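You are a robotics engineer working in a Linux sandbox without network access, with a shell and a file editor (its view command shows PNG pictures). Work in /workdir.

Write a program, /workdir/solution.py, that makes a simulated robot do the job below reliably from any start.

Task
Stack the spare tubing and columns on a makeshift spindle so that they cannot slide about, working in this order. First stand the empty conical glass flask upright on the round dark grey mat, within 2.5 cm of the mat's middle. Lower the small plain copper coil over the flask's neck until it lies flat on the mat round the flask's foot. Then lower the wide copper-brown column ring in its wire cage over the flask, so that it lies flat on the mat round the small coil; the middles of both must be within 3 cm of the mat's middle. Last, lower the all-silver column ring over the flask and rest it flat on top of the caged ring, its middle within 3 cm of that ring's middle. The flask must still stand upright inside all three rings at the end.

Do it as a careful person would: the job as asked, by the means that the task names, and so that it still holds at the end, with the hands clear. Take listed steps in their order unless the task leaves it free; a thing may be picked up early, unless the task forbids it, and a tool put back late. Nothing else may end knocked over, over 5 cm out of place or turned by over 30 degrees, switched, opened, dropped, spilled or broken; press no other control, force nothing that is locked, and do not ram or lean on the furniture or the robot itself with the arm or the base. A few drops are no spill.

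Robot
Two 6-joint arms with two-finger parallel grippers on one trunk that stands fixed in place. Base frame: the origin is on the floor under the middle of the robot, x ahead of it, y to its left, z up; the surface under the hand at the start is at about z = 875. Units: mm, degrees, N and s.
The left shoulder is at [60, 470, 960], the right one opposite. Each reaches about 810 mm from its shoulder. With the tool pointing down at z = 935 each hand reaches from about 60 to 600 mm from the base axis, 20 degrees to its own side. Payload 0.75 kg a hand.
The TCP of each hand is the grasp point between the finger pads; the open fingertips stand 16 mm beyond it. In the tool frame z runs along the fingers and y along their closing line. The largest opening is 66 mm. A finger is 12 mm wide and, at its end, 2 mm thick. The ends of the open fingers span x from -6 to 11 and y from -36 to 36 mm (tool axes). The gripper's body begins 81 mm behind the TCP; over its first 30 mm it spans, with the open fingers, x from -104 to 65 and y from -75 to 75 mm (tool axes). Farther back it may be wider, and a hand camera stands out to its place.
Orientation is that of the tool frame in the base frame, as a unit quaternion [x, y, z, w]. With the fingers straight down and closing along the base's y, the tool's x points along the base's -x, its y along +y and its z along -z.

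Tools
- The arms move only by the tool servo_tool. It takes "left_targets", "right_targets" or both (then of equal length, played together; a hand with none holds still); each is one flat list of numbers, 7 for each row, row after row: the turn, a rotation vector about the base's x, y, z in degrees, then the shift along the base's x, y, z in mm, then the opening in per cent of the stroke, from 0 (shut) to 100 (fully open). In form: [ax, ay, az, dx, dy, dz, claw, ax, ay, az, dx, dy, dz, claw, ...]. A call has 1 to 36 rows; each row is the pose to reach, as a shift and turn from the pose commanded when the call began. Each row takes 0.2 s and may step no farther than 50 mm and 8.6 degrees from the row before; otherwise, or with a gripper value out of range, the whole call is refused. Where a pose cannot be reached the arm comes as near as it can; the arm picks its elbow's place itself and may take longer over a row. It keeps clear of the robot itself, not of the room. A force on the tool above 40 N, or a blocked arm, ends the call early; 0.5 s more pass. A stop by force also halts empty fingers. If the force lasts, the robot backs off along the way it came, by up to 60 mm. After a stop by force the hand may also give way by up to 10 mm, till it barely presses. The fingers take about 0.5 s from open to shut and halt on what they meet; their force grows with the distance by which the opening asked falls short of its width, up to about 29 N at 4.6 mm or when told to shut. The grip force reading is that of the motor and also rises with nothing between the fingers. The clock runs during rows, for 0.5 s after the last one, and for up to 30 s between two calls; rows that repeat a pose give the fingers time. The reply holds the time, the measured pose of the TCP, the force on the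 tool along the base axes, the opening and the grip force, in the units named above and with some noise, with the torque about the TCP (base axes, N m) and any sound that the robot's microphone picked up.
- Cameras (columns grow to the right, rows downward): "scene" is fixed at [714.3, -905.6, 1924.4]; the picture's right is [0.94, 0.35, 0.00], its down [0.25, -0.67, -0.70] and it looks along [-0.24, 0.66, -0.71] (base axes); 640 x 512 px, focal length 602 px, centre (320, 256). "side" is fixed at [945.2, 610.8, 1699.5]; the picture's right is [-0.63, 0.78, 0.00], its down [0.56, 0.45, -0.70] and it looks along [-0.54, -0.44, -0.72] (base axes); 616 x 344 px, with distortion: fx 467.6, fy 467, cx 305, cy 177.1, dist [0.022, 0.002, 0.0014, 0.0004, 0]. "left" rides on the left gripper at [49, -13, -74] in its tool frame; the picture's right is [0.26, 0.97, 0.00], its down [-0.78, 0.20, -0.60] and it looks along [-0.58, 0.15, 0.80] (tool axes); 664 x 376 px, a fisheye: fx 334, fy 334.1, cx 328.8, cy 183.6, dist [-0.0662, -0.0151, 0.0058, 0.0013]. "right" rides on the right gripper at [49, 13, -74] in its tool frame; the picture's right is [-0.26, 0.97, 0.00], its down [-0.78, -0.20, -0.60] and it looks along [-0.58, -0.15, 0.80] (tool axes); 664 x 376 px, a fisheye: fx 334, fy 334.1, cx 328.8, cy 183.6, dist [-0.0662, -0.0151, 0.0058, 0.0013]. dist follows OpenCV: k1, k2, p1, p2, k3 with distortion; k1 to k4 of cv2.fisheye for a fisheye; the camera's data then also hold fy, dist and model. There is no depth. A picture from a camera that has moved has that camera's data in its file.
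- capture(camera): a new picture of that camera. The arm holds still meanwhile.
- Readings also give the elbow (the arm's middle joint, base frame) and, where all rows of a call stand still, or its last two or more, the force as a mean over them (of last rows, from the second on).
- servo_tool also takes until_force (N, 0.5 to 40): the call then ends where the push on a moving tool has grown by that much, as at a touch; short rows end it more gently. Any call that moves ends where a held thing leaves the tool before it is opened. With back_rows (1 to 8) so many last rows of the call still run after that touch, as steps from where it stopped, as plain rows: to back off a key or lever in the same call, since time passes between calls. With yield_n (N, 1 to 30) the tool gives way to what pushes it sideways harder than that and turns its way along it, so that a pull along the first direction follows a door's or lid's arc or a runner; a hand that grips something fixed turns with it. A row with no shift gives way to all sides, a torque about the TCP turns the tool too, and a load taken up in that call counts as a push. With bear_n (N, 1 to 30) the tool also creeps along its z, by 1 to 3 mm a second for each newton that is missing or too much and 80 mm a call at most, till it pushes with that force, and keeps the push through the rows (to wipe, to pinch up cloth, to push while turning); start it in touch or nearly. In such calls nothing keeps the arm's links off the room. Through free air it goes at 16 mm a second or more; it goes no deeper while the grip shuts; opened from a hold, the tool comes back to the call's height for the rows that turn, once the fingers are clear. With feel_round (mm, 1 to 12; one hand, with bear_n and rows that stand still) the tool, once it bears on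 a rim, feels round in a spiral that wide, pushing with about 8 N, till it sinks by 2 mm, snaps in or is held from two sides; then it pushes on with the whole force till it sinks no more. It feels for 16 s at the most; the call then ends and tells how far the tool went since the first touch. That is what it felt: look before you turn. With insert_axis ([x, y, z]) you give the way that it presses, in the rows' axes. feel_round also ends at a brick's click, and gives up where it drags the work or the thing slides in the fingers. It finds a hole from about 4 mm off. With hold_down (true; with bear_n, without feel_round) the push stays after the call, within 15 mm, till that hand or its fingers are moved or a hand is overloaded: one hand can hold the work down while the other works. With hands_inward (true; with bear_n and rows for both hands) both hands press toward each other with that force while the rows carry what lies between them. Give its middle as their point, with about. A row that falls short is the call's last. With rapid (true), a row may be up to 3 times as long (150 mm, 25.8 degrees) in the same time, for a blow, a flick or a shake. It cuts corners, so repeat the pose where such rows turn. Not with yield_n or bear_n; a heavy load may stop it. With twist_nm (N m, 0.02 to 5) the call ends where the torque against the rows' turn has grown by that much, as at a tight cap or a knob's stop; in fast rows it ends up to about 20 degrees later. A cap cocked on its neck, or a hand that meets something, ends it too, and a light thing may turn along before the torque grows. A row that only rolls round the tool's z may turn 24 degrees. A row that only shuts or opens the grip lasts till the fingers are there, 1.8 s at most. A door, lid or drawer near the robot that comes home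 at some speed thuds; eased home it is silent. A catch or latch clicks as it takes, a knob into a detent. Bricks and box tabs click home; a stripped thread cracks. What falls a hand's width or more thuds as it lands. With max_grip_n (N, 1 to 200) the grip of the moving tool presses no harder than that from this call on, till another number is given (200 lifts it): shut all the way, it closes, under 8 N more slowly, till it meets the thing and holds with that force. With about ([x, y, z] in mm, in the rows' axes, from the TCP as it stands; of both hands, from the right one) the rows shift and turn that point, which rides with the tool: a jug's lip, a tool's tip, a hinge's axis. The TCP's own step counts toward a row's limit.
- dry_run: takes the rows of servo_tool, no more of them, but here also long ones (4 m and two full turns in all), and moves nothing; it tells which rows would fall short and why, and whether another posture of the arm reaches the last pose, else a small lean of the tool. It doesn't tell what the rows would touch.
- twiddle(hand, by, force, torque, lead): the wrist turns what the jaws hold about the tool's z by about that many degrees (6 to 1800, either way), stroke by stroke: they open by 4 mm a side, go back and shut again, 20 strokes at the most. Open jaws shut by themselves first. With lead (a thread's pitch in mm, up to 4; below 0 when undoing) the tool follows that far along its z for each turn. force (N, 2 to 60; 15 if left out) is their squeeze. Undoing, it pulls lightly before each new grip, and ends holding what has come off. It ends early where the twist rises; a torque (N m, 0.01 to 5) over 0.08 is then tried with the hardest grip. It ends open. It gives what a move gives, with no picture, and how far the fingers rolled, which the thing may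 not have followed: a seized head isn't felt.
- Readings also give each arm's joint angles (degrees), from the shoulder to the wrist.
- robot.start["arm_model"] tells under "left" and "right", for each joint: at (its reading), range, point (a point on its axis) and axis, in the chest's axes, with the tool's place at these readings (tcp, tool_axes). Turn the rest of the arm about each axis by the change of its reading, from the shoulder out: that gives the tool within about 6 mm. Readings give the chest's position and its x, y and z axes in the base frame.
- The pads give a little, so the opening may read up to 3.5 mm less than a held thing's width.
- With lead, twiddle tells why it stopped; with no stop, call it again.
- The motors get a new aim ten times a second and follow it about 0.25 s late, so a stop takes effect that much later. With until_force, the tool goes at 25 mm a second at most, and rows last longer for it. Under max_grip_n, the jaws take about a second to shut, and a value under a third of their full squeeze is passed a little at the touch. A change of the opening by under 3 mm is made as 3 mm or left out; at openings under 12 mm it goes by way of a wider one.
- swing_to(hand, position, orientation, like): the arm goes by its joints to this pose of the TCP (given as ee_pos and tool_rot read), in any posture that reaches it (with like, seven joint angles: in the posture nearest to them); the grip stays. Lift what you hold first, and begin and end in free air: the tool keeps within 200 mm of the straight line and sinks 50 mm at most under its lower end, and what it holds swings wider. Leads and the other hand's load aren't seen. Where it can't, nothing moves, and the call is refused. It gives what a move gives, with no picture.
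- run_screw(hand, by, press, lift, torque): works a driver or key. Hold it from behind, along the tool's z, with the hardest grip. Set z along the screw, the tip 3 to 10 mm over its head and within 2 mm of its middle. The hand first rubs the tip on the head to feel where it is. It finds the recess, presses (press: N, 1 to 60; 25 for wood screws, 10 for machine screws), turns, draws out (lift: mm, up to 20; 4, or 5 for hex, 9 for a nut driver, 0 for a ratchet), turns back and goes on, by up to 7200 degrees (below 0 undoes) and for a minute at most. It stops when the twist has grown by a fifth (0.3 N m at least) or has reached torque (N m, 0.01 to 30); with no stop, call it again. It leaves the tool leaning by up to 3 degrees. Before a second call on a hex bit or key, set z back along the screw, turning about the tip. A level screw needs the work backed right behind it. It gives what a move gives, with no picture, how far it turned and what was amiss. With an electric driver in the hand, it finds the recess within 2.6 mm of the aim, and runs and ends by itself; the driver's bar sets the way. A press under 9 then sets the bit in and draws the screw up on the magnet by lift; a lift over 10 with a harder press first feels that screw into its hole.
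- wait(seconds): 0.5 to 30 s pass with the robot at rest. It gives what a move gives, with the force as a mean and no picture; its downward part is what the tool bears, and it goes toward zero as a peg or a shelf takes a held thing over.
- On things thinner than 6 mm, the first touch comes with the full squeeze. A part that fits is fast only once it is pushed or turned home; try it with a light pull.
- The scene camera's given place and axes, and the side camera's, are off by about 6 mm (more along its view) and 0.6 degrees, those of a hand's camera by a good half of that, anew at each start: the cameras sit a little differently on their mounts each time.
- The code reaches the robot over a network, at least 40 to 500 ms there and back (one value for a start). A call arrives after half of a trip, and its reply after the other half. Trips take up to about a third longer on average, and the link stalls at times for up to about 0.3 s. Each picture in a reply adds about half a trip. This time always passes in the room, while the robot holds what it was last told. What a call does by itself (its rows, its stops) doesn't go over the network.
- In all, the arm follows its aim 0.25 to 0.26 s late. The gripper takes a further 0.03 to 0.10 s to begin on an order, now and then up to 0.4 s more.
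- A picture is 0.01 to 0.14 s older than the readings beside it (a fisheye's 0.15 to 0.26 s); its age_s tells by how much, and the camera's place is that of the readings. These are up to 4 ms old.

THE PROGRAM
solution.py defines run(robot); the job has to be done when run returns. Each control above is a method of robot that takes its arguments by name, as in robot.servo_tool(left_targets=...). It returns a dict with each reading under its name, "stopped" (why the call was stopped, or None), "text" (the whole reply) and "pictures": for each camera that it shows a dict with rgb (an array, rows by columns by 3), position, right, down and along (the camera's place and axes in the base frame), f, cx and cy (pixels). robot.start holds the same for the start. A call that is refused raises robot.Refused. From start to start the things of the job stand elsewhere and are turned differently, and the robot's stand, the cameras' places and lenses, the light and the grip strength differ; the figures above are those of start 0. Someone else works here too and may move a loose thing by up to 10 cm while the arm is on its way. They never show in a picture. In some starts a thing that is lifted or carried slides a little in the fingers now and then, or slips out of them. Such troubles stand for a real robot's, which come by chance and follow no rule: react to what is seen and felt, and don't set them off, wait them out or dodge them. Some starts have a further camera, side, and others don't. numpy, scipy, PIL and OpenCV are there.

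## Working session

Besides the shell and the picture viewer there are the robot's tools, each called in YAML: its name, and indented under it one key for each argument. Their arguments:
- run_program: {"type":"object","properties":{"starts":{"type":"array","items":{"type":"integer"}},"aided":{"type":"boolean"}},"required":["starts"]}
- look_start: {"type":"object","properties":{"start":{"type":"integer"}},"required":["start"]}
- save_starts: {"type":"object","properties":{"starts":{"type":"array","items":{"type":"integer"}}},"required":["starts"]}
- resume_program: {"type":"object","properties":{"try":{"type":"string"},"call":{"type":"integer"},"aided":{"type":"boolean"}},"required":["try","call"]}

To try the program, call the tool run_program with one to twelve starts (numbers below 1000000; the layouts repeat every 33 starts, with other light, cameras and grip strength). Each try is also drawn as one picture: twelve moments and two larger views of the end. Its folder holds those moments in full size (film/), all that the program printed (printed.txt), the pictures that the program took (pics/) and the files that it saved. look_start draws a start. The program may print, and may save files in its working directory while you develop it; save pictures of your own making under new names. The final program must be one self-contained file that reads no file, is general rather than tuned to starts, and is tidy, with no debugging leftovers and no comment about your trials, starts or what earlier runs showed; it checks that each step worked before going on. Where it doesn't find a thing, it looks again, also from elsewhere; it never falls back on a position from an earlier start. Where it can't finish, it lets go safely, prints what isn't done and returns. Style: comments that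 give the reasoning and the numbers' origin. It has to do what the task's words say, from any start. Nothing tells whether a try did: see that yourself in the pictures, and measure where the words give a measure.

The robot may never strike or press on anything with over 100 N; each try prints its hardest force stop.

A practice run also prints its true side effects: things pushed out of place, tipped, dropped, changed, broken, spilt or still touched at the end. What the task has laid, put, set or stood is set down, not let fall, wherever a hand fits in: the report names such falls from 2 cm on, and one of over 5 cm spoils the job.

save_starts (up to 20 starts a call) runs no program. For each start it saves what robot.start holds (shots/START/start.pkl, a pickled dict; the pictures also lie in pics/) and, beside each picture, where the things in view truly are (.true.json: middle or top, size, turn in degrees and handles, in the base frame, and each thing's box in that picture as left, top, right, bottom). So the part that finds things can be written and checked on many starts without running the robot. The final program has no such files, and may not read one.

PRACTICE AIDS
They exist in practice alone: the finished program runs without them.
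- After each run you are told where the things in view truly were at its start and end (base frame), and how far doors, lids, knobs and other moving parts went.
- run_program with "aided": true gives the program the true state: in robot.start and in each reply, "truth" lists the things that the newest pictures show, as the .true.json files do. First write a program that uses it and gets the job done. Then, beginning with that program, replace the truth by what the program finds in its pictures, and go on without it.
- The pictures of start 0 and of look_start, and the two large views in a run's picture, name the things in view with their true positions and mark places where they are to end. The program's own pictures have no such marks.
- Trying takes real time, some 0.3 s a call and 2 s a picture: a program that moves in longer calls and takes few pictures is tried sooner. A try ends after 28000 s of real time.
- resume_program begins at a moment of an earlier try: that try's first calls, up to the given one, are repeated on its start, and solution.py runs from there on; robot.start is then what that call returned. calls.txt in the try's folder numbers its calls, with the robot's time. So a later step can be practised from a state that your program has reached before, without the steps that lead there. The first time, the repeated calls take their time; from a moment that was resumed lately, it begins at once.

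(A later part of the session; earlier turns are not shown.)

```bash
cd /workdir; sed -n 420,800p dev/sol.py
```

```text
class Arm:
    """One arm.  Its orientations are the true ones, as far as its camera has told them."""

    def __init__(self, robot, side):
        self.robot, self.side = robot, side
        self.sign = 1 if side == "left" else -1
        self.shoulder = np.array([60.0, 470.0 * self.sign, 960.0])
        self.skew = np.eye(3)  # from the hand's orientation as read to the true one, in tool axes
        self.camera_ahead = 0.0  # the camera truly sits so much farther along its view than its data say
        self.sightings = 0
        self.last_way = np.zeros(6)  # the way each joint last turned
        self.opening = STROKE
        self.take_readings(robot.start)

    def take_readings(self, reply):
        self.place = np.array(reply[self.side + "_ee_pos"], float)
        self.read_axes = Rotation.from_quat(reply[self.side + "_tool_rot"]).as_matrix()
        self.width = reply[self.side + "_width"]
        self.push = reply[self.side + "_force"][2]

    @property
    def axes(self):
        return self.read_axes @ self.skew

    def stretch(self, place, axes):
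        """Distance from the shoulder to the wrist."""
        return np.linalg.norm(place - WRIST * (axes @ self.skew.T)[:, 2] - self.shoulder)

    def joints(self, place, axes):
        axes = axes @ self.skew.T
        wrist = place - WRIST * axes[:, 2] - self.shoulder
        cosine = (wrist @ wrist - UPPER_ARM ** 2 - FOREARM ** 2) / (2 * UPPER_ARM * FOREARM)
        bend = np.arccos(np.clip(cosine, -1, 1))
        slant = (np.arctan2(np.hypot(*wrist[:2]), wrist[2])
                 - np.arctan2(FOREARM * np.sin(bend), UPPER_ARM + FOREARM * np.cos(bend)))
        arm = np.degrees([np.arctan2(wrist[1], wrist[0]), slant, bend])
        m = (about_z(arm[0]) @ about_y(arm[1] + arm[2])).T @ axes
        return np.append(arm, np.degrees([np.arctan2(m[1, 2], m[0, 2]), np.arccos(np.clip(m[2, 2], -1, 1)),
                                          np.arctan2(m[2, 1], -m[2, 0])]))

    def reading_at(self, q):
        upper = about_z(q[0]) @ about_y(q[1])
        fore = upper @ about_y(q[2])
        axes = fore @ about_z(q[3]) @ about_y(q[4]) @ about_z(q[5])
        return self.shoulder + UPPER_ARM * upper[:, 2] + FOREARM * fore[:, 2] + WRIST * axes[:, 2], axes

    def servo(self, rows, **options):
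        reply = self.robot.servo_tool(**{self.side + "_targets": np.ravel(rows).tolist()}, **options)
        self.take_readings(reply)
        if reply["stopped"]:
            self.last_way = np.zeros(6)
            raise Setback(f"the {self.side} arm was stopped: {reply['stopped']}")

    def follow(self, path):
        """Go through poses.  Each joint's aim leads by its friction, so that it arrives."""
        for first in range(0, len(path), 30):
            last = self.joints(self.place, self.axes)
            origin, origin_axes = self.reading_at(last + FRICTION * self.last_way)
            rows = []
            for place, axes in path[first:first + 30]:
                q = self.joints(place, axes)
                turns = np.abs(q - last) > 0.12
                self.last_way, last = np.where(turns, np.sign(q - last), self.last_way), np.where(turns, q, last)
                aim, aim_axes = self.reading_at(q + FRICTION * self.last_way)
                rows.append([*turn_vector(aim_axes @ origin_axes.T), *(aim - origin), 100 * self.opening / STROKE])
            self.servo(rows + rows[-1:])  # the repeated row lets the hand come to rest for a picture

    def line(self, place, axes, step, carried):
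        """Poses on the straight way to a pose; `carried` (tool axes) is the point that keeps to it."""
        start, start_axes = self.place + self.axes @ carried, self.axes
        # Turn about the vertical the way round that keeps the hand's last joint within its range.
        change = self.joints(place, axes) - self.joints(self.place, start_axes)
        wanted = change[0] - change[5]
        yaw = np.degrees(np.arctan2(*axes[1::-1, 1]) - np.arctan2(*start_axes[1::-1, 1]))
        yaw += 360 * np.round((wanted - yaw) / 360)
        rest = turn_vector(about_z(-yaw) @ axes @ start_axes.T)
        shift = place + axes @ carried - start
        angle = np.hypot(yaw, np.linalg.norm(rest))
        length = np.linalg.norm(shift) + np.radians(angle) * np.linalg.norm(carried)
        count = int(max(length / step, angle / 6)) + 1
        path = []
        for share in np.arange(1, count + 1) / count:
            turned = about_z(share * yaw) @ turn(share * rest) @ start_axes
            path.append((start + share * shift - turned @ carried, turned))
        return path

    def move(self, place, axes=None, step=25, carried=np.zeros(3)):
        self.follow(self.line(place, self.axes if axes is None else axes, step, carried))

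    def settle(self, place, axes, step=25, within=2.5):
        """Move, and make up for what the soft joints leave undone, unless the hand meets something."""
        for _ in range(3):
            self.move(place, axes, step)
            miss = np.linalg.norm(self.place - place)
            if miss < within or (self.push > TOUCH and self.place[2] > place[2]):
                break
        if miss > 10:
            raise Setback(f"the {self.side} hand stays {miss:.0f} mm short of its aim")

    def feel_down(self, place, axes):
        """Go down in small steps until the hand is borne near a pose; tell how far above it that is."""
        gap = self.place[2] - place[2]
        for _ in range(int(max(gap, 0) / 2) + 6):
            if gap < -7 or self.push > TOUCH + 5 * (gap > 3):  # heights are known to about 3 mm
                break
            before = gap
            self.move(at_height(place, self.place[2] - 3.5), axes)
            gap = self.place[2] - place[2]
            if gap < 2 and before - gap < 1:
                break
        return gap

    def within_reach(self, place, axes):
        """This place, drawn toward the shoulder as far as the arm needs."""
        while self.stretch(place, axes) > FULL_STRETCH and apart(place, self.shoulder) > 100:
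            place = place + 3 * unit(at_height(self.shoulder - place, 0))
        return place

    def rise(self, z, step=25):
        if self.place[2] < z - 5:
            self.move(self.within_reach(at_height(self.place, z), self.axes), step=step)

    def grip(self, opening):
        # A limit over the gripper's own force keeps the full squeeze, but makes the jaws shut gently.
        self.opening = min(opening, STROKE)
        self.servo([[0, 0, 0, 0, 0, 0, 100 * self.opening / STROKE]] * 3, max_grip_n=40)

    def look(self):
        view = View(self.robot.capture(camera=self.side)["pictures"][self.side])
        view.origin += self.camera_ahead * view.axes[:, 2]
        view.rotate(self.axes @ self.read_axes.T, self.place)
        for side in (1, -1):
            view.hide(self.place + ((FINGER + [0, self.width / 2, 0]) * [1, side, 1]) @ self.axes.T)
        return view

    def level_by(self, view, pose):
        """Take the tilt of a thing that lies flat as the hand's own error, and correct both."""
        fix = turn(between(pose.axes[:, 2], UP))
        self.skew = self.read_axes.T @ fix @ self.axes
        view.rotate(fix, self.place)
        return pose.moved(self.place - fix @ self.place, fix)

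    def range_by(self, view, pose):
        """Take the height of a thing on the bench as the camera's error, and correct both.

        Along its view the camera's place is off by up to 10 mm, the arm's height by about 3, so
        the error is averaged over the sightings and a fifth of it is left to the arm.
        """
        self.sightings += 1
        step = np.clip(pose.place[2] - BENCH, -12, 12) * 0.8 / self.sightings
        self.camera_ahead += step
        return pose.moved(step * view.axes[:, 2], np.eye(3))

    def usual_hold(self, name):
        """Pose of a thing in the tool frame when it is held as intended.

        The pads' middle line lies at x = 2.  A ring lies on the side away from the hand's camera,
        which leaves the camera a free view of it.
        """
        kind = KINDS[name]
        axes = (FINGERS_DOWN @ about_y(kind.lean)).T
        pinched = np.array([2, self.sign * kind.wall, kind.grip_depth])
        return Pose(pinched - kind.grip_height * axes[:, 2], axes)

    def strain(self, place, axes, spare):
        """Cost of a pose: low in the middle of the arm's range, infinite outside it."""
        stretch, q = self.stretch(place, axes), self.joints(place, axes)
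        if stretch > FULL_STRETCH - spare or abs(q[5]) > 165 or abs(q[3]) > 80 or not 15 < q[4] < 110:
            return np.inf
        return ((max(stretch - 470, 0) / 80) ** 2 + (max(350 - stretch, 0) / 60) ** 2
                + (max(abs(q[5]) - 130, 0) / 50) ** 2)


def hand_pose(hold, place, azimuth):
    """Pose of the hand at which a thing with this hold stands level at a place."""
    axes = about_z(azimuth) @ FINGERS_DOWN @ turn(between(hold.axes[:, 2], -UP))
    return place - axes @ hold.place, axes


# --------------------------------------------------------------------------------------- job

# A thing's own outline matches with 0.3 to 0.6 where it lies free, and with 0.2 or so deep in the
# stack.  Clutter stays under 0.2 at a given place, but a wide search turns up some with 0.3.
FAIR_MATCH, GOOD_MATCH, SURE_MATCH = 0.15, 0.22, 0.32
# A carried thing passes this far over the others, and a little farther over the bench: the arm
# sags by up to 12 mm on a long way, and the thing may slide down in the fingers by 20.
HEADROOM = 34
OVER_LIP = 106 + 15  # above the flask's foot: a ring's underside just before it is threaded on
# What each thing is centred on and how far off it may end: the task's figures less 3 mm for measuring.
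CENTRED_ON = {"flask": ("mat", 22), "coil": ("mat", 27), "cage": ("mat", 27), "silver": ("cage", 27)}


def found(pose, match=GOOD_MATCH):
    return pose.match > match and pose.seen > 0.17


def lying_at(place, z=BENCH):
    return Pose(at_height(place, z), np.eye(3))


class Job:
    def __init__(self, robot):
        self.robot = robot
        self.arms = [Arm(robot, "left"), Arm(robot, "right")]
        self.things = {}  # name: its pose when it was last seen
        self.lost = set(KINDS)  # what has to be looked for
        self.in_vain = []  # (name, place) where a hand's camera looked and did not find it
        self.astray = set()  # what has fallen, and so may lean on something
        self.pile = []  # what has been put in the stack, from the bottom
        self.sound = 0  # how many of those have been seen to lie right
        self.held = None  # (arm, name, pose in the tool frame)
        self.fumbles = 0  # setbacks since the held thing was picked up

    def free_arms(self):
        return [arm for arm in self.arms if self.held is None or arm is not self.held[0]]

    # ------------------------------------------------------------------------------ finding

    def survey(self):
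        """Find what is lost, roughly, with the fixed cameras."""
        for arm in reversed(self.free_arms()):
            self.park(arm)
        views = [View(self.robot.capture(camera=camera)["pictures"][camera])
                 for camera in ("scene", "side") if camera in self.robot.start["pictures"]]
        for name in [name for name in KINDS if name in self.lost]:
            spread = doubt(UP, 0, shift=1, slide=4, spin=10 * (name == "mat"))
            hits = [fit(view, name, guess, spread, 100)
                    for view in views for guess in search(view, name, BENCH_AREA, BENCH, 6)]
            hits = [hit for hit in hits if self.could_be(name, hit)
                    and all(apart(hit.place, place) > 25 for n, place in self.in_vain if n == name)]
            if hits:  # a place that both cameras agree on, within their errors, counts for more
                best = max(hits, key=lambda a: a.evidence + max(
                    (b.evidence for b in hits if b is not a and apart(a.place, b.place) < 40), default=0) / 2)
                if best.evidence > 0.17:
                    self.things[name] = Pose(at_height(best.place, BENCH), best.axes, best.match, best.seen)
                    self.lost.remove(name)

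    def sweep(self):
        """Look for what is still lost with the hands' cameras, from several places over the bench."""
        for arm in self.arms:
            for y in (490, 290, 90):
                if self.lost:
                    spot = lying_at([400, arm.sign * y])
                    view = self.look_down(arm, spot.place, 150)
                    for name in [name for name in KINDS if name in self.lost]:
                        pose = self.find_near(view, name, spot, 170)
                        if found(pose, SURE_MATCH) and self.could_be(name, pose):
                            self.things[name] = arm.level_by(view, pose)
                            self.lost.remove(name)
            self.park(arm)

    def could_be(self, name, pose):
        """A find has to lie on the bench, and not be the other of the two big rings, which look alike."""
        other = {"silver": "cage", "cage": "silver"}.get(name)
        if other and other not in self.lost and apart(pose.place, self.things[other].place) < 25:
            return False
        return (abs(pose.place[2] - BENCH) < 20
                and np.all(BENCH_AREA[0] < pose.place[:2]) and np.all(pose.place[:2] < BENCH_AREA[1]))

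    def miss(self, name):
        """A thing is not where it was thought to be, so what lies loose may have been mixed up."""
        self.in_vain.append((name, self.things[name].place))
        self.lost |= {name} | {n for n in ORDER if n not in self.pile and self.held is None}
        return Setback(f"the {KINDS[name].label} is not under the hand")

    def refind(self, view, name, guess, tip=3.0, slide=6.0, shift=4.0):
        """Fit a thing that should lie flat near a guess; `tip` is the doubt in the camera's aim."""
        spread = doubt(guess.place - view.origin, tip, shift=shift, slide=slide, spin=12 * (name == "mat"))
        return fit(view, name, guess, spread)

    def find_near(self, view, name, guess, within=130):
        """The same, where the thing may have been pushed aside since."""
        pose = self.refind(view, name, guess, slide=10)
        if not found(pose, SURE_MATCH):
            area = guess.place[:2] + np.array([[-within], [within]])
            others = [self.refind(view, name, hit) for hit in search(view, name, area, guess.place[2], 3)]
            pose = max([pose] + [p for p in others if found(p, SURE_MATCH) and self.could_be(name, p)],
                       key=lambda p: p.match * min(p.seen, 0.4))
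        return pose

    def look_down(self, arm, place, lift):
        """A view from straight above a place, between the open fingers, `lift` over the flask's neck."""
        hold = arm.usual_hold("flask")
        target, axes = hand_pose(hold, place + lift * UP, self.plan(arm, "flask", hold, place, 0)[1])
        arm.rise(TRAVEL)
        arm.opening = STROKE
        arm.move(arm.within_reach(target, axes), axes)
        return arm.look()

    def sight(self, arm, name):
        """Measure a thing that lies below the hand."""
        view = arm.look()
        pose = self.find_near(view, name, self.things[name])
        flat = name not in self.astray and name not in self.pile
        if not flat:
            leaning = fit(view, name, pose, doubt(UP, 7, shift=8, slide=4), 4000)
            pose = leaning if leaning.match > pose.match + 0.04 else pose
        if not found(pose):
            raise self.miss(name)
        self.things[name] = arm.range_by(view, arm.level_by(view, pose)) if flat else pose
        return self.things[name]

    def check_hold(self, view, spread=None):
        """Measure how the held thing sits in the fingers now, and blank it out of the view."""
        arm, name, hold = self.held
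        kind = KINDS[name]
        if arm.width < kind.width / 2:
            raise Setback(f"the {kind.label} is not in the fingers")
        guess = hold.moved(arm.place, arm.axes)
        lever = guess.place - arm.place
        pose = fit(view, name, guess, doubt(lever, 0.5, swing=1, shift=0.5) if spread is None else spread)
        if pose.match < 0.85 * hold.match:  # it may have slid; a near miss must not be taken for that
            slid = fit(view, name, guess, doubt(lever, 6, swing=6, shift=6), 4000)
            pose = slid if found(slid) and slid.match > pose.match + 0.05 else pose
        pose.match = max(pose.match, 0.9 * hold.match)
        self.held = (arm, name, pose.within(arm.place, arm.axes))
        if kind.wall:
            wall = np.array([hoop(kind.wall + r, z, 24)[0] for r in (-7, 10) for z in (0, kind.height + 1)])
            for i in range(24):
                view.hide(pose.place + wall[:, [i - 1, i]].reshape(-1, 3) @ pose.axes.T)

    def first_fault(self, arm, view):
        """Measure the whole stack; (how many things lie right from the bottom, what ails the next)."""
        flask = self.find_near(view, "flask", self.things["flask"])
        if not found(flask) or flask.tilt > 9:  # the hand's own tilt is known better than that
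            return 0, "is not seen standing upright"
        poses = {"flask": arm.level_by(view, flask)}
        for name in self.pile[1:]:
            guess = Pose(poses["flask"].place + (RESTS_AT[name] - 3) * UP, np.eye(3))
            poses[name] = self.refind(view, name, guess, tip=1, slide=8, shift=2)
        guess = Pose(poses["flask"].place - 3 * UP, self.things["mat"].axes)
        if "cage" in poses:  # the big rings may hide the mat's rim, and their own is easily taken for it
            for name in self.pile[2:]:
                view.hide(poses[name].place + np.vstack([hoop(89, z, 16)[0] for z in (0, 34)]))
            mat = self.refind(view, "mat", guess, tip=1, slide=8, shift=2)
            if found(mat, SURE_MATCH):
                poses["mat"] = mat
        else:
            poses["mat"] = self.find_near(view, "mat", guess)
            if not found(poses["mat"]):
                return 0, "is not seen to be on the mat"
        self.things.update((name, pose) for name, pose in poses.items() if found(pose, FAIR_MATCH))
        for count, name in enumerate(self.pile):
            pose, (base, allowed) = poses[name], CENTRED_ON[name]
            if not found(pose, FAIR_MATCH) or pose.tilt > 8:
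                return count, "is not seen lying flat round the flask"
            if base in poses and apart(pose.place, poses[base].place) > allowed:
                return count, f"is {apart(pose.place, poses[base].place):.0f} mm off the {KINDS[base].label}'s middle"
            if name == "cage" and apart(pose.place, poses["coil"].place) > 20:  # it has 15 mm of play
                return count, "rests on the coil"
        return len(self.pile), None

    def inspect(self, arm):
        """Check that the stack is as the task asks; a fault has to show in two views."""
        for lift in (110, 150):
            count, fault = self.first_fault(arm, self.look_down(arm, self.things["flask"].place, lift))
            if fault is None:
                break
        self.sound = count
        if fault:
            raise Setback(f"the {KINDS[self.pile[count]].label} {fault}")

    # ----------------------------------------------------------------------------- planning

    def plan(self, arm, name, hold, place, lift=60, spare=0):
        """(cost, azimuth) of the best way to hold a thing at a place and up to `lift` above it."""
        roll = arm.joints(arm.place, arm.axes)[5]
        others = [(pose.place, KINDS[other]) for other, pose in self.things.items() if other not in (name, "mat")]
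        options = []
        for azimuth in range(0, 360, 5):
            low, axes = hand_pose(hold, place, azimuth)
            cost = arm.strain(low, axes, spare) + arm.strain(low + lift * UP, axes, spare)
            cost += abs(arm.joints(low, axes)[5] - roll) / 200
            points = low + HAND @ axes.T
            for middle, kind in others:
                if apart(middle, place) > 30:
                    beside = kind.radius + 30 - apart(points, middle)
                    above = middle[2] + kind.height + 20 - points[:, 2]
                    cost += (max(np.minimum(beside, above).max(), 0) / 10) ** 2
```

```bash
cd /workdir; sed -n 800,1200p dev/sol.py
```

```text
                    cost += (max(np.minimum(beside, above).max(), 0) / 10) ** 2
                elif kind.radius < KINDS[name].wall:  # a finger has to fit in between it and the ring
                    cost += (max(kind.radius + 20 - apart(low, middle), 0) / 4) ** 2
            # Racks and the press stand behind the things, so the hand keeps to the robot's side.
            cost += (max(points[:, 0].max() - place[0] - 30, 0) / 30) ** 2
            options.append((cost, azimuth))
        return min(options)

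    def azimuth(self, arm, name, hold, place, lift=60):
        cost, azimuth = self.plan(arm, name, hold, place, lift)
        if not np.isfinite(cost):
            raise Setback(f"the {arm.side} hand does not reach that far with the {KINDS[name].label}")
        return azimuth

    def cost(self, arm, name, place, lift=60):
        """As seen from afar, when 15 mm of reach are kept in hand for the error of the place."""
        return self.plan(arm, name, arm.usual_hold(name), place, lift, 15)[0]

    def goal(self, name):
        """Roughly where a thing belongs, and how far above that it has to get first."""
        if name == "flask":
            return at_height(self.things["mat"].place, BENCH + 3), HEADROOM
        return at_height(self.things["flask"].place, BENCH + RESTS_AT[name]), OVER_LIP + 3 - RESTS_AT[name]

    def free_place(self, name, arms):
        """A free spot beside the mat, not far from the thing, that these arms reach."""
        mat, start, radius = self.things["mat"].place, self.things[name].place, KINDS[name].radius
        # The bench is known to be there, and clear of clutter, as far as the things themselves reach.
        near = min(pose.place[0] - KINDS[n].radius for n, pose in self.things.items())
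        far = mat[0] + KINDS["mat"].radius
        options = []
        for distance in np.array([100, 120, 140]) + radius:
            for angle in range(0, 360, 10):
                place = at_height(mat + distance * about_z(angle)[:, 0], BENCH)
                if near < place[0] - radius and place[0] + radius < far and all(
                        apart(pose.place, place) > KINDS[n].radius + radius + 20
                        for n, pose in self.things.items() if n not in (name, "mat")):
                    cost = sum(self.cost(arm, name, place) for arm in arms) + apart(place, start) / 100
                    options.append((cost, *place))
        if not options or not np.isfinite(min(options)[0]):
            raise Setback(f"there is no free spot within reach for the {KINDS[name].label}")
        return np.array(min(options)[1:])

    def clear_height(self, place, axes):
        """The least height of the TCP at which the hand and what it holds clear all else here."""
        _, name, hold = self.held
        points, underside = HAND @ axes.T, axes @ hold.place
        heights = [BENCH + HEADROOM + 6 - underside[2]]
        for other, pose in self.things.items():
            # A place that the other hand or a fixed camera has measured may be off by 25 mm.
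            top, radius = pose.place[2] + KINDS[other].height, KINDS[other].radius + 40
            if other != name:
                heights.extend(top + 15 - points[apart(place + points, pose.place) < radius, 2])
                if apart(place + underside, pose.place) < radius + KINDS[name].radius:
                    heights.append(top + HEADROOM - underside[2])
        return max(heights)

    # ------------------------------------------------------------------------------- moving

    def park(self, arm):
        """Fold an arm in front of its shoulder, out of the other's way and the cameras' view."""
        place = arm.shoulder + [260, 0, 140]
        if np.linalg.norm(arm.place - place) > 60:
            arm.rise(TRAVEL)
            arm.move(place, about_z(-60 * arm.sign) @ FINGERS_DOWN, step=35)

    def pick(self, arm, name):
        kind, hold = KINDS[name], arm.usual_hold(name)

        def grip_pose(azimuth):
            pose = self.things[name]
            target, axes = hand_pose(hold, pose.place, azimuth)
            return pose.place + turn(between(UP, pose.axes[:, 2])) @ (target - pose.place), axes

        for other in self.arms:
            if other is not arm:
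                self.park(other)
        # Look from high up, from just above it and with the fingers round it: it may have been moved.
        for _ in range(5):
            arm.rise(TRAVEL)
            place = self.things[name].place
            nested = any(apart(place, self.things[n].place) < kind.wall for n in self.pile if n != name)
            arm.opening = kind.width + 18 if nested else kind.opening
            azimuth = self.azimuth(arm, name, hold, place)
            for height, allowed in ((None, 40), (45, 12), (0, 8)):
                aimed, (target, axes) = self.things[name].place, grip_pose(azimuth)
                if height is None:
                    arm.move(arm.within_reach(at_height(target, TRAVEL), axes), axes, step=35)
                else:
                    arm.settle(target + height * UP, axes, *((25, 5) if height else (12, 3)))
                if apart(self.sight(arm, name).place, aimed) > allowed:
                    break
            else:
                break
        else:
            raise Setback(f"the {kind.label} is not where it was seen a moment before")
        target, axes = grip_pose(azimuth)
        if name == "coil":  # it is so low that the fingertips go right down, and only just off the bench again
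            arm.feel_down(target - 4.5 * UP, axes)
            arm.move(at_height(target, arm.place[2] + 1.5), axes)
        elif np.linalg.norm(target - arm.place) > 3:
            arm.settle(target, axes)
        pose = self.things[name]
        hold = pose.within(arm.place, arm.axes)
        arm.grip(0)
        if not kind.width / 2 < arm.width < kind.width + 12:
            raise Setback(f"the fingers shut to {arm.width:.0f} mm, which is not the {kind.label}")
        self.held, self.fumbles = (arm, name, hold), 0
        if name in self.pile:
            self.pile.remove(name)
        arm.move(arm.place + 15 * UP, step=8)
        # The pads turn a ring a little as they shut, until its wall lies flat between them.
        self.check_hold(arm.look(), doubt(pose.place - target, 2, swing=6, shift=3))

    def travel(self, place, azimuth):
        """Take the held thing to above a place, all the way no higher than it has to: it may slip."""
        arm, _, hold = self.held
        target, axes = hand_pose(hold, place, azimuth)
        way = [(arm.place, arm.axes)] + arm.line(at_height(target, arm.place[2]), axes, 22, hold.place)
        heights = np.array([self.clear_height(*pose) for pose in way])
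        heights = np.minimum(np.maximum.accumulate(heights), np.maximum.accumulate(heights[::-1])[::-1])
        path, z = [], arm.place[2]
        for (point, axes), here, ahead in zip(way, heights, [*heights[1:], heights[-1]]):
            z = max(here, z - 25) if path else z
            path.append((at_height(point, z), axes))
            while z < max(here, ahead - 10) - 1:  # straight up before what is in the way
                z = min(z + 25, max(here, ahead))
                path.append((at_height(point, z), axes))
        arm.follow([(arm.within_reach(point, axes), axes) for point, axes in path[1:]])

    def carry(self, place, azimuth, step):
        """Take the held thing straight to a place near by, level."""
        arm, _, hold = self.held
        arm.settle(*hand_pose(hold, place, azimuth), step, 4)

    def set_down(self, place, azimuth):
        """Lower the held thing until it is borne."""
        arm, name, hold = self.held
        self.carry(place + 9 * UP, azimuth, 10)
        gap = arm.feel_down(*hand_pose(hold, place, azimuth))
        if gap > 8:
            raise Setback(f"the {KINDS[name].label} meets something {gap:.0f} mm above its place")

    def let_go(self, z):
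        """Open the fingers round what now rests at this height, and draw them out."""
        arm, name, hold = self.held
        self.things[name], self.held = lying_at(hold.moved(arm.place, arm.axes).place, z), None
        self.astray.discard(name)
        arm.grip(arm.width + (20 if name == "flask" else 10))
        arm.move(arm.place + 45 * UP, step=12)
        arm.rise(TRAVEL + 20)

    def put_on_bench(self, place):
        arm, name, hold = self.held
        azimuth = self.azimuth(arm, name, hold, place)
        self.travel(place, azimuth)
        self.check_hold(arm.look())
        self.set_down(place, azimuth)
        self.let_go(BENCH)

    def put_aside(self):
        if self.held is not None:
            arm, name, hold = self.held
            self.things[name] = hold.moved(arm.place, arm.axes)
            self.put_on_bench(self.free_place(name, [arm]))

    def fetch(self, name):
        """Pick a thing up with a hand that can stack it; the other hand passes it on if need be."""
        take = [self.cost(arm, name, self.things[name].place) for arm in self.arms]
        put = [self.cost(arm, name, *self.goal(name)) for arm in self.arms]
        giver = taker = self.arms[int(np.argmin(np.add(take, put)))]
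        if not np.isfinite(np.add(take, put).min()):
            # Beyond the reach of both, the nearer hand has a try: the cost keeps some reach in hand.
            giver, taker = (min(zip(costs, [apart(arm.shoulder, place) for arm in self.arms], self.arms))[2]
                            for costs, place in ((take, self.things[name].place), (put, self.goal(name)[0])))
        if giver is not taker:
            spot = self.free_place(name, self.arms)
            self.pick(giver, name)
            self.put_on_bench(spot)
        self.pick(taker, name)

    def aim(self, name, view):
        """Exactly where the held thing belongs, as this view shows it."""
        arm, _, hold = self.held
        if name == "flask":
            return self.things["mat"].place + 3 * UP
        middle = flask = self.things["flask"].place
        if name != "coil":
            below = ORDER[ORDER.index(name) - 1]
            ring = self.refind(view, below, Pose(flask, np.eye(3)), tip=0.7, slide=7, shift=1.5)
            if not found(ring):
                raise Setback(f"the {KINDS[below].label} is not seen round the flask")
            if name == "silver":
                return at_height(ring.place, flask[2] + KINDS["cage"].height)
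            middle = (flask + ring.place) / 2
        # The coil has 17 mm of play round the foot, the caged ring 15 round the coil.  Part of it goes
        # to the finger inside, and part to the gripper's rail, which passes 12 mm behind the neck.
        outward = -np.sign(hold.place[1]) * arm.axes[:, 1]
        backward = unit(at_height(-arm.axes[:, 2], 0))
        return at_height(middle + 4 * outward + 5 * backward, flask[2])

    def stack(self):
        """Put the held thing in its place in the stack."""
        arm, name, _ = self.held
        anchor = "mat" if name == "flask" else "flask"
        for _ in range(4):
            aimed, lift = self.goal(name)
            azimuth = self.azimuth(arm, name, self.held[2], aimed, lift)
            # A ring stops short by half its radius, or the finger inside it would hide the flask.
            self.travel(aimed + 0.5 * KINDS[name].wall * about_z(azimuth)[:, 0], azimuth)
            view = arm.look()
            self.check_hold(view)
            pose = self.find_near(view, anchor, self.things[anchor])
            if not found(pose):
                raise self.miss(anchor)
            self.things[anchor] = arm.level_by(view, pose)
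            if apart(self.things[anchor].place, aimed) < 30:
                break
        else:
            raise Setback(f"the {KINDS[anchor].label} is not where it was seen a moment before")
        place = self.aim(name, view)
        if name != "flask":
            foot = self.things["flask"].place[2]
            self.carry(at_height(place, foot + OVER_LIP), azimuth, 25)
            # Look once more with the ring round the neck, where there is still much room.
            self.carry(at_height(place, foot + 58), azimuth, 15)
            view = arm.look()
            self.check_hold(view)
            place = self.aim(name, view)
        self.set_down(place, azimuth)
        self.pile.append(name)
        self.let_go(place[2])
        self.inspect(arm)

    # ------------------------------------------------------------------------- the whole job

    def work(self):
        """Go on from the present state until the stack stands."""
        while self.sound < len(ORDER):
            name = ORDER[self.sound]
            if self.lost:
                self.survey()
            if self.lost or self.fumbles > 1 or (self.held is not None and self.held[1] != name):
                self.put_aside()
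            if self.lost:
                self.sweep()
            for needed in ("mat", "flask", name):
                if needed in self.lost:
                    raise Setback(f"the {KINDS[needed].label} is nowhere to be seen")
            if self.pile[self.sound + 1:]:  # what lies over a misplaced thing has to come off first
                self.fetch(self.pile[-1])
                continue
            if self.held is None:
                self.fetch(name)
            self.stack()

    def take_stock(self):
        """After a setback: let what has fallen come to rest, and draw an empty hand clear."""
        reply = self.robot.wait(seconds=1)
        for arm in self.arms:
            arm.take_readings(reply)
        if self.held is not None:
            arm, name, hold = self.held
            self.fumbles += 1
            if arm.width < KINDS[name].width / 2:
                self.things[name], self.held = lying_at(hold.moved(arm.place, arm.axes).place), None
                self.astray.add(name)
        for arm in self.free_arms():
            if arm.place[2] < TRAVEL - 20:
                arm.grip(arm.width + 10)
                arm.rise(TRAVEL, step=15)

    def lower_here(self):
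        """The last resort for a held thing: straight down until it is borne."""
        if self.held is not None:
            arm, _, hold = self.held
            arm.feel_down(arm.place - (hold.moved(arm.place, arm.axes).place[2] - BENCH) * UP, arm.axes)
            self.let_go(BENCH)

    def withdraw(self):
        for arm in self.free_arms():
            self.park(arm)


def run(robot):
    job, setbacks = Job(robot), []

    def attempt(*steps):
        try:
            for step in steps:
                step()
            return True
        except (Setback, robot.Refused) as why:
            print("Setback:", why)
            setbacks.append(str(why))
            return False

    done = attempt(job.work)
    # The same setback over and over will not go away, and each new try is a risk to what stands.
    while not done and len(setbacks) < 16 and setbacks.count(setbacks[-1]) < 4:
        done = attempt(job.take_stock, job.work)
    if not done and not attempt(job.take_stock, job.put_aside):
        attempt(job.take_stock, job.lower_here)
    attempt(job.withdraw)
    if done:
        print("The stack stands.")
    else:
        print("Not done, or not seen to be right:", ", ".join(KINDS[name].label for name in ORDER[job.sound:]))
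```

```bash
cd /workdir; cat dev/wrap.py; echo ------; cat dev/rs.py; echo ------; cat dev/lg.sh; echo ------; cat dev/replay.py; echo -----; cat dev/t16.py; ls; ls dev
```

```text
"""dev harness: runs dev/sol.py with logging"""
import sys,pickle,time,os,traceback; sys.path.insert(0,'/workdir/dev')
import numpy as np, cv2
import sol
np.set_printoptions(suppress=True,linewidth=220,precision=1)
NM={'flask':'conical flask','mat':'mouse mat','coil':'tubing coil','cage':'capillary column','silver':'packed column'}
LOG=None;truth={};state={'n':0,'clock':0}
def log(*a): print(*a,file=LOG,flush=True)
def where():
    f=sys._getframe(2);n=[]
    while f:
        if f.f_code.co_filename.endswith('sol.py') and f.f_code.co_name[0]!='<' and f.f_code.co_name not in('run','work','servo','follow','attempt'): n.append(f.f_code.co_name)
        f=f.f_back
    return '/'.join(n[::-1])
class Proxy:
    def __init__(s,r): s._r=r;s.start=r.start;s.Refused=r.Refused;s.note(r.start)
    def note(s,r):
        for t in r.get('truth',[]):
            for k,v in NM.items():
                if t['name']==v:
                    o=truth.get(k)
                    if o and k!=state.get('held') and (np.linalg.norm(np.subtract(o['centre'],t['centre']))>6 or abs(o['tilt']-t['tilt'])>5): log('** moved',k,o['centre'],'->',t['centre'],'tilt',t['tilt'],'at call',state['n']+1)
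                    truth[k]=t
    def __getattr__(s,k):
        f=getattr(s._r,k)
        def g(**kw):
            j=state.get('job');state['held']=j.held[1] if j and j.held else None
            r=f(**kw);s.note(r);state['n']+=1
            if k=='capture':
                p=r['pictures'][kw['camera']];p['_id']=state['n']
            else:
                side='left' if 'left_targets' in kw or kw.get('hand')=='left' else 'right'
                extra=' '.join(f"{n}:{','.join(str(int(x)) for x in t['centre'][:2])},{int(t['foot_top_z'][0])},t{t['tilt']}" for n,t in truth.items() if n in('flask',state.get('name')))
                log(f"#{state['n']} {r['clock']:.0f}s {where()} {side[0]} n{len(kw.get(side+'_targets',[]))//7}",np.array(r[side+'_ee_pos']),'F',np.array(r[side+'_force']),'w',r[side+'_width'],r[side+'_grasp_force'],'q',np.array(r[side+'_joint angles'])[[0,1,3,4,5,6]].round().astype(int),r['stopped'] or '',extra, [l for l in r['text'].split('\n') if 'sound' in l.lower() or 'thud' in l.lower() or 'short' in l] or '')
            return r
        return g
def draw(view,name,pose,im,col=None,S=1.5):
    for kind,P,T,wt in sol.outline(name,(view.origin-pose.place)@pose.axes):
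        for u in view.project(pose.place+P@pose.axes.T):
            if np.abs(u).max()<3000: cv2.circle(im,tuple(((u+0.5)*S*4-2).astype(int).tolist()),4,col or (0,255,0),-1,cv2.LINE_AA,2)
FITS=[]
def install():
    vi=sol.View.__init__
    def init(s,p): vi(s,p);s.pic=p;s.im=None
    sol.View.__init__=init
    f0=sol.fit
    def fit(view,name,guess,spread,*a,**k):
        t0=time.time();r=f0(view,name,guess,spread,*a,**k)
        if view.fisheye:
            tr=''
            if name in truth:
                t=truth[name];tr=f"true-off {r.place-np.array(t['centre'])+[0,0,t['size'][2]/2]} t{t['tilt']}"
            log(f"   fit#{view.pic.get('_id')} {where()} {name} {r.place} d{r.place-guess.place} tilt {sol.between(sol.UP,r.axes[:,2])[:2]} m {r.match:.2f} s {r.seen:.2f} {tr}")
            if view.im is None: view.im=cv2.resize(view.pic['rgb'][:,:,::-1],None,fx=1.5,fy=1.5,interpolation=cv2.INTER_CUBIC)
            draw(view,name,r,view.im,(0,255,0) if r.match>sol.GOOD_MATCH else (0,0,255))
            os.makedirs('ov',exist_ok=True);cv2.imwrite(f"ov/{view.pic.get('_id',0):03d}.jpg",view.im)
            FITS.append(dict(id=view.pic.get('_id'),pic=view.pic,origin=view.origin,axes=view.axes,visible=np.packbits(view.visible>0),name=name,guess=(guess.place,guess.axes),spread=spread,res=(r.place,r.axes,r.match,r.seen),truth=dict(truth),where=where()))
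        return r
    sol.fit=fit
    p0=sol.Job.pick
    def pick(s,arm,name,*a,**k): state['name']=name; return p0(s,arm,name,*a,**k)
    sol.Job.pick=pick
    s0=sol.Job.survey
    def survey(s,*a,**k):
        r=s0(s,*a,**k);log('survey',{n:(p.place[:2].round().tolist(),round(p.evidence,2)) for n,p in s.things.items()});return r
    sol.Job.survey=survey
    j0=sol.Job.__init__
    def ji(s,*a): j0(s,*a);state['job']=s
    sol.Job.__init__=ji
    e0=sol.Setback.__init__
    def e(s,*a): log('!!',where(),*a);e0(s,*a)
    sol.Setback.__init__=e
def run(robot):
    global LOG
    LOG=open('log.txt','w');install()
    try: sol.run(Proxy(robot))
    except Exception: log(traceback.format_exc()); raise
    finally:
        log('END',{k:(t['centre'],t['tilt']) for k,t in truth.items()})
        pickle.dump(FITS,open('fits.pkl','wb'))
------
"""summary of runs: python rs.py 009"""
import sys,glob,re,collections,numpy as np,ast
for pat in sys.argv[1:]:
  for d in sorted(glob.glob(f'/workdir/runs/{pat}*'),key=lambda d:(d.split('/')[-1][:3],int(d.split('start')[-1]))):
    try: L=open(d+'/log.txt').read().split('\n')
    except FileNotFoundError: continue
    print('==',d.split('/')[-1],[l for l in L if l.startswith('#')][-1].split()[:2])
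    low=[]
    for l in L:
        if l.startswith(('!!','**','Trace')) or 'thud' in l or 'Error' in l: print('  ',l[:230])
        m=re.match(r'\s+fit#(\d+) (\S+) (\w+) .* m ([\d.]+) s ([\d.]+)',l)
        if m and (float(m[4])<0.3 or float(m[5])<0.25): low.append(f"{m[1]}:{m[2].replace('/refind','').replace('/find_near','')[-14:]}:{m[3]} {m[4]}/{m[5]}")
        if l.startswith('END'):
            T=ast.literal_eval(l[4:])
            if len(T)==5:
                c={k:np.array(v[0]) for k,v in T.items()};o=lambda a,b:int(round(np.hypot(*(c[a]-c[b])[:2])))
                print('   end: flask',o('flask','mat'),'coil',o('coil','mat'),'cage',o('cage','mat'),'silver',o('silver','cage'),'z',[int(c[k][2]) for k in('flask','coil','cage','silver')],'tilt',[T[k][1] for k in('flask','coil','cage','silver')])
    if low: print('   low:','; '.join(low[:14]))
------
#!/bin/bash
# lg.sh run from to
awk -v a=$2 -v b=$3 '{ if (match($0,/#[0-9]+/)) n=substr($0,RSTART+1,RLENGTH-1)+0; if (n>=a && n<=b) print }' /workdir/runs/$1/log.txt | sed 's/ q \[[^]]*\]//; s/\/settle\/move//; s/find_near\/refind/fn/; s/  */ /g; s/the commanded pose is now the measured one//g' | cut -c1-${4:-190}
------
"""offline replay of logged hand fits"""
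import sys,pickle,glob; sys.path.insert(0,'/workdir/dev')
import numpy as np, cv2, sol
np.set_printoptions(suppress=True,linewidth=220,precision=1)
def load(pats,name=None,where=None):
    for pat in pats:
        for f in sorted(glob.glob(f'/workdir/runs/{pat}/fits.pkl')):
            for e in pickle.load(open(f,'rb')):
                if (name is None or e['name']==name) and (where is None or where in e['where']):
                    e['run']=f.split('/')[-2]; yield e
def view(e):
    v=sol.View(e['pic']);v.origin=e['origin'];v.axes=e['axes']
    v.visible=np.float32(np.unpackbits(e['visible'])[:v.rows*v.cols].reshape(v.rows,v.cols));return v
def draw(v,name,pose,im,col=(0,255,0),S=1.5):
    for kind,P,T,wt in sol.outline(name,(v.origin-pose.place)@pose.axes):
        for u in v.project(pose.place+P@pose.axes.T):
            if np.abs(u).max()<3000: cv2.circle(im,tuple(((u+0.5)*S*4-2).astype(int).tolist()),4,col,-1,cv2.LINE_AA,2)
-----
import sys; sys.path.insert(0,'/workdir/dev')
import replay, numpy as np, cv2, sol
from sol import *
want=[('012_start18',38),('012_start18',54),('012_start19',39),('012_start19',48),('012_start19',73),('012_start17',None)]
ims=[]
for run,i in want:
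    e=[e for e in replay.load([run],'flask','stack/find_near') if i is None or e['id']==i][0]
    v=replay.view(e);p=Pose(*e['res']);S=3
    im=cv2.resize(np.uint8(np.clip(e['pic']['rgb'][:,:,::-1]*1.5,0,255)),None,fx=S,fy=S,interpolation=cv2.INTER_CUBIC)
    replay.draw(v,'flask',p,im,S=S)
    c=(v.project(p.place+40*UP)*S).astype(int);ims.append(im[max(c[1]-170,0):][:340,max(c[0]-200,0):][:,:400])
cv2.imwrite('dev/m1.png',np.vstack([np.hstack(ims[:3]),np.hstack(ims[3:])]))
dev
pics
runs
shots
solution.py
start0
__pycache__
arm2.py
base.py
c1.png
c2.png
c3.png
c4.png
crops.py
f_cage.png
f_coil.png
f_flask.png
f_silver.png
fit1.pkl
fric.py
grip.py
lg.sh
m1.png
m2.png
mont.py
o1.txt
o2.txt
plan1.py
reach.py
replay.py
rs.py
sol.py
sol_010.py
st1.py
summ.py
t1.py
t10.py
t11.py
t12.py
t13.py
t14.py
t15.py
t16.py
t2.py
t3.py
t4.py
t5.py
t6.py
t7.py
t8.py
t9.py
v2.py
vis.py
wrap.py
```

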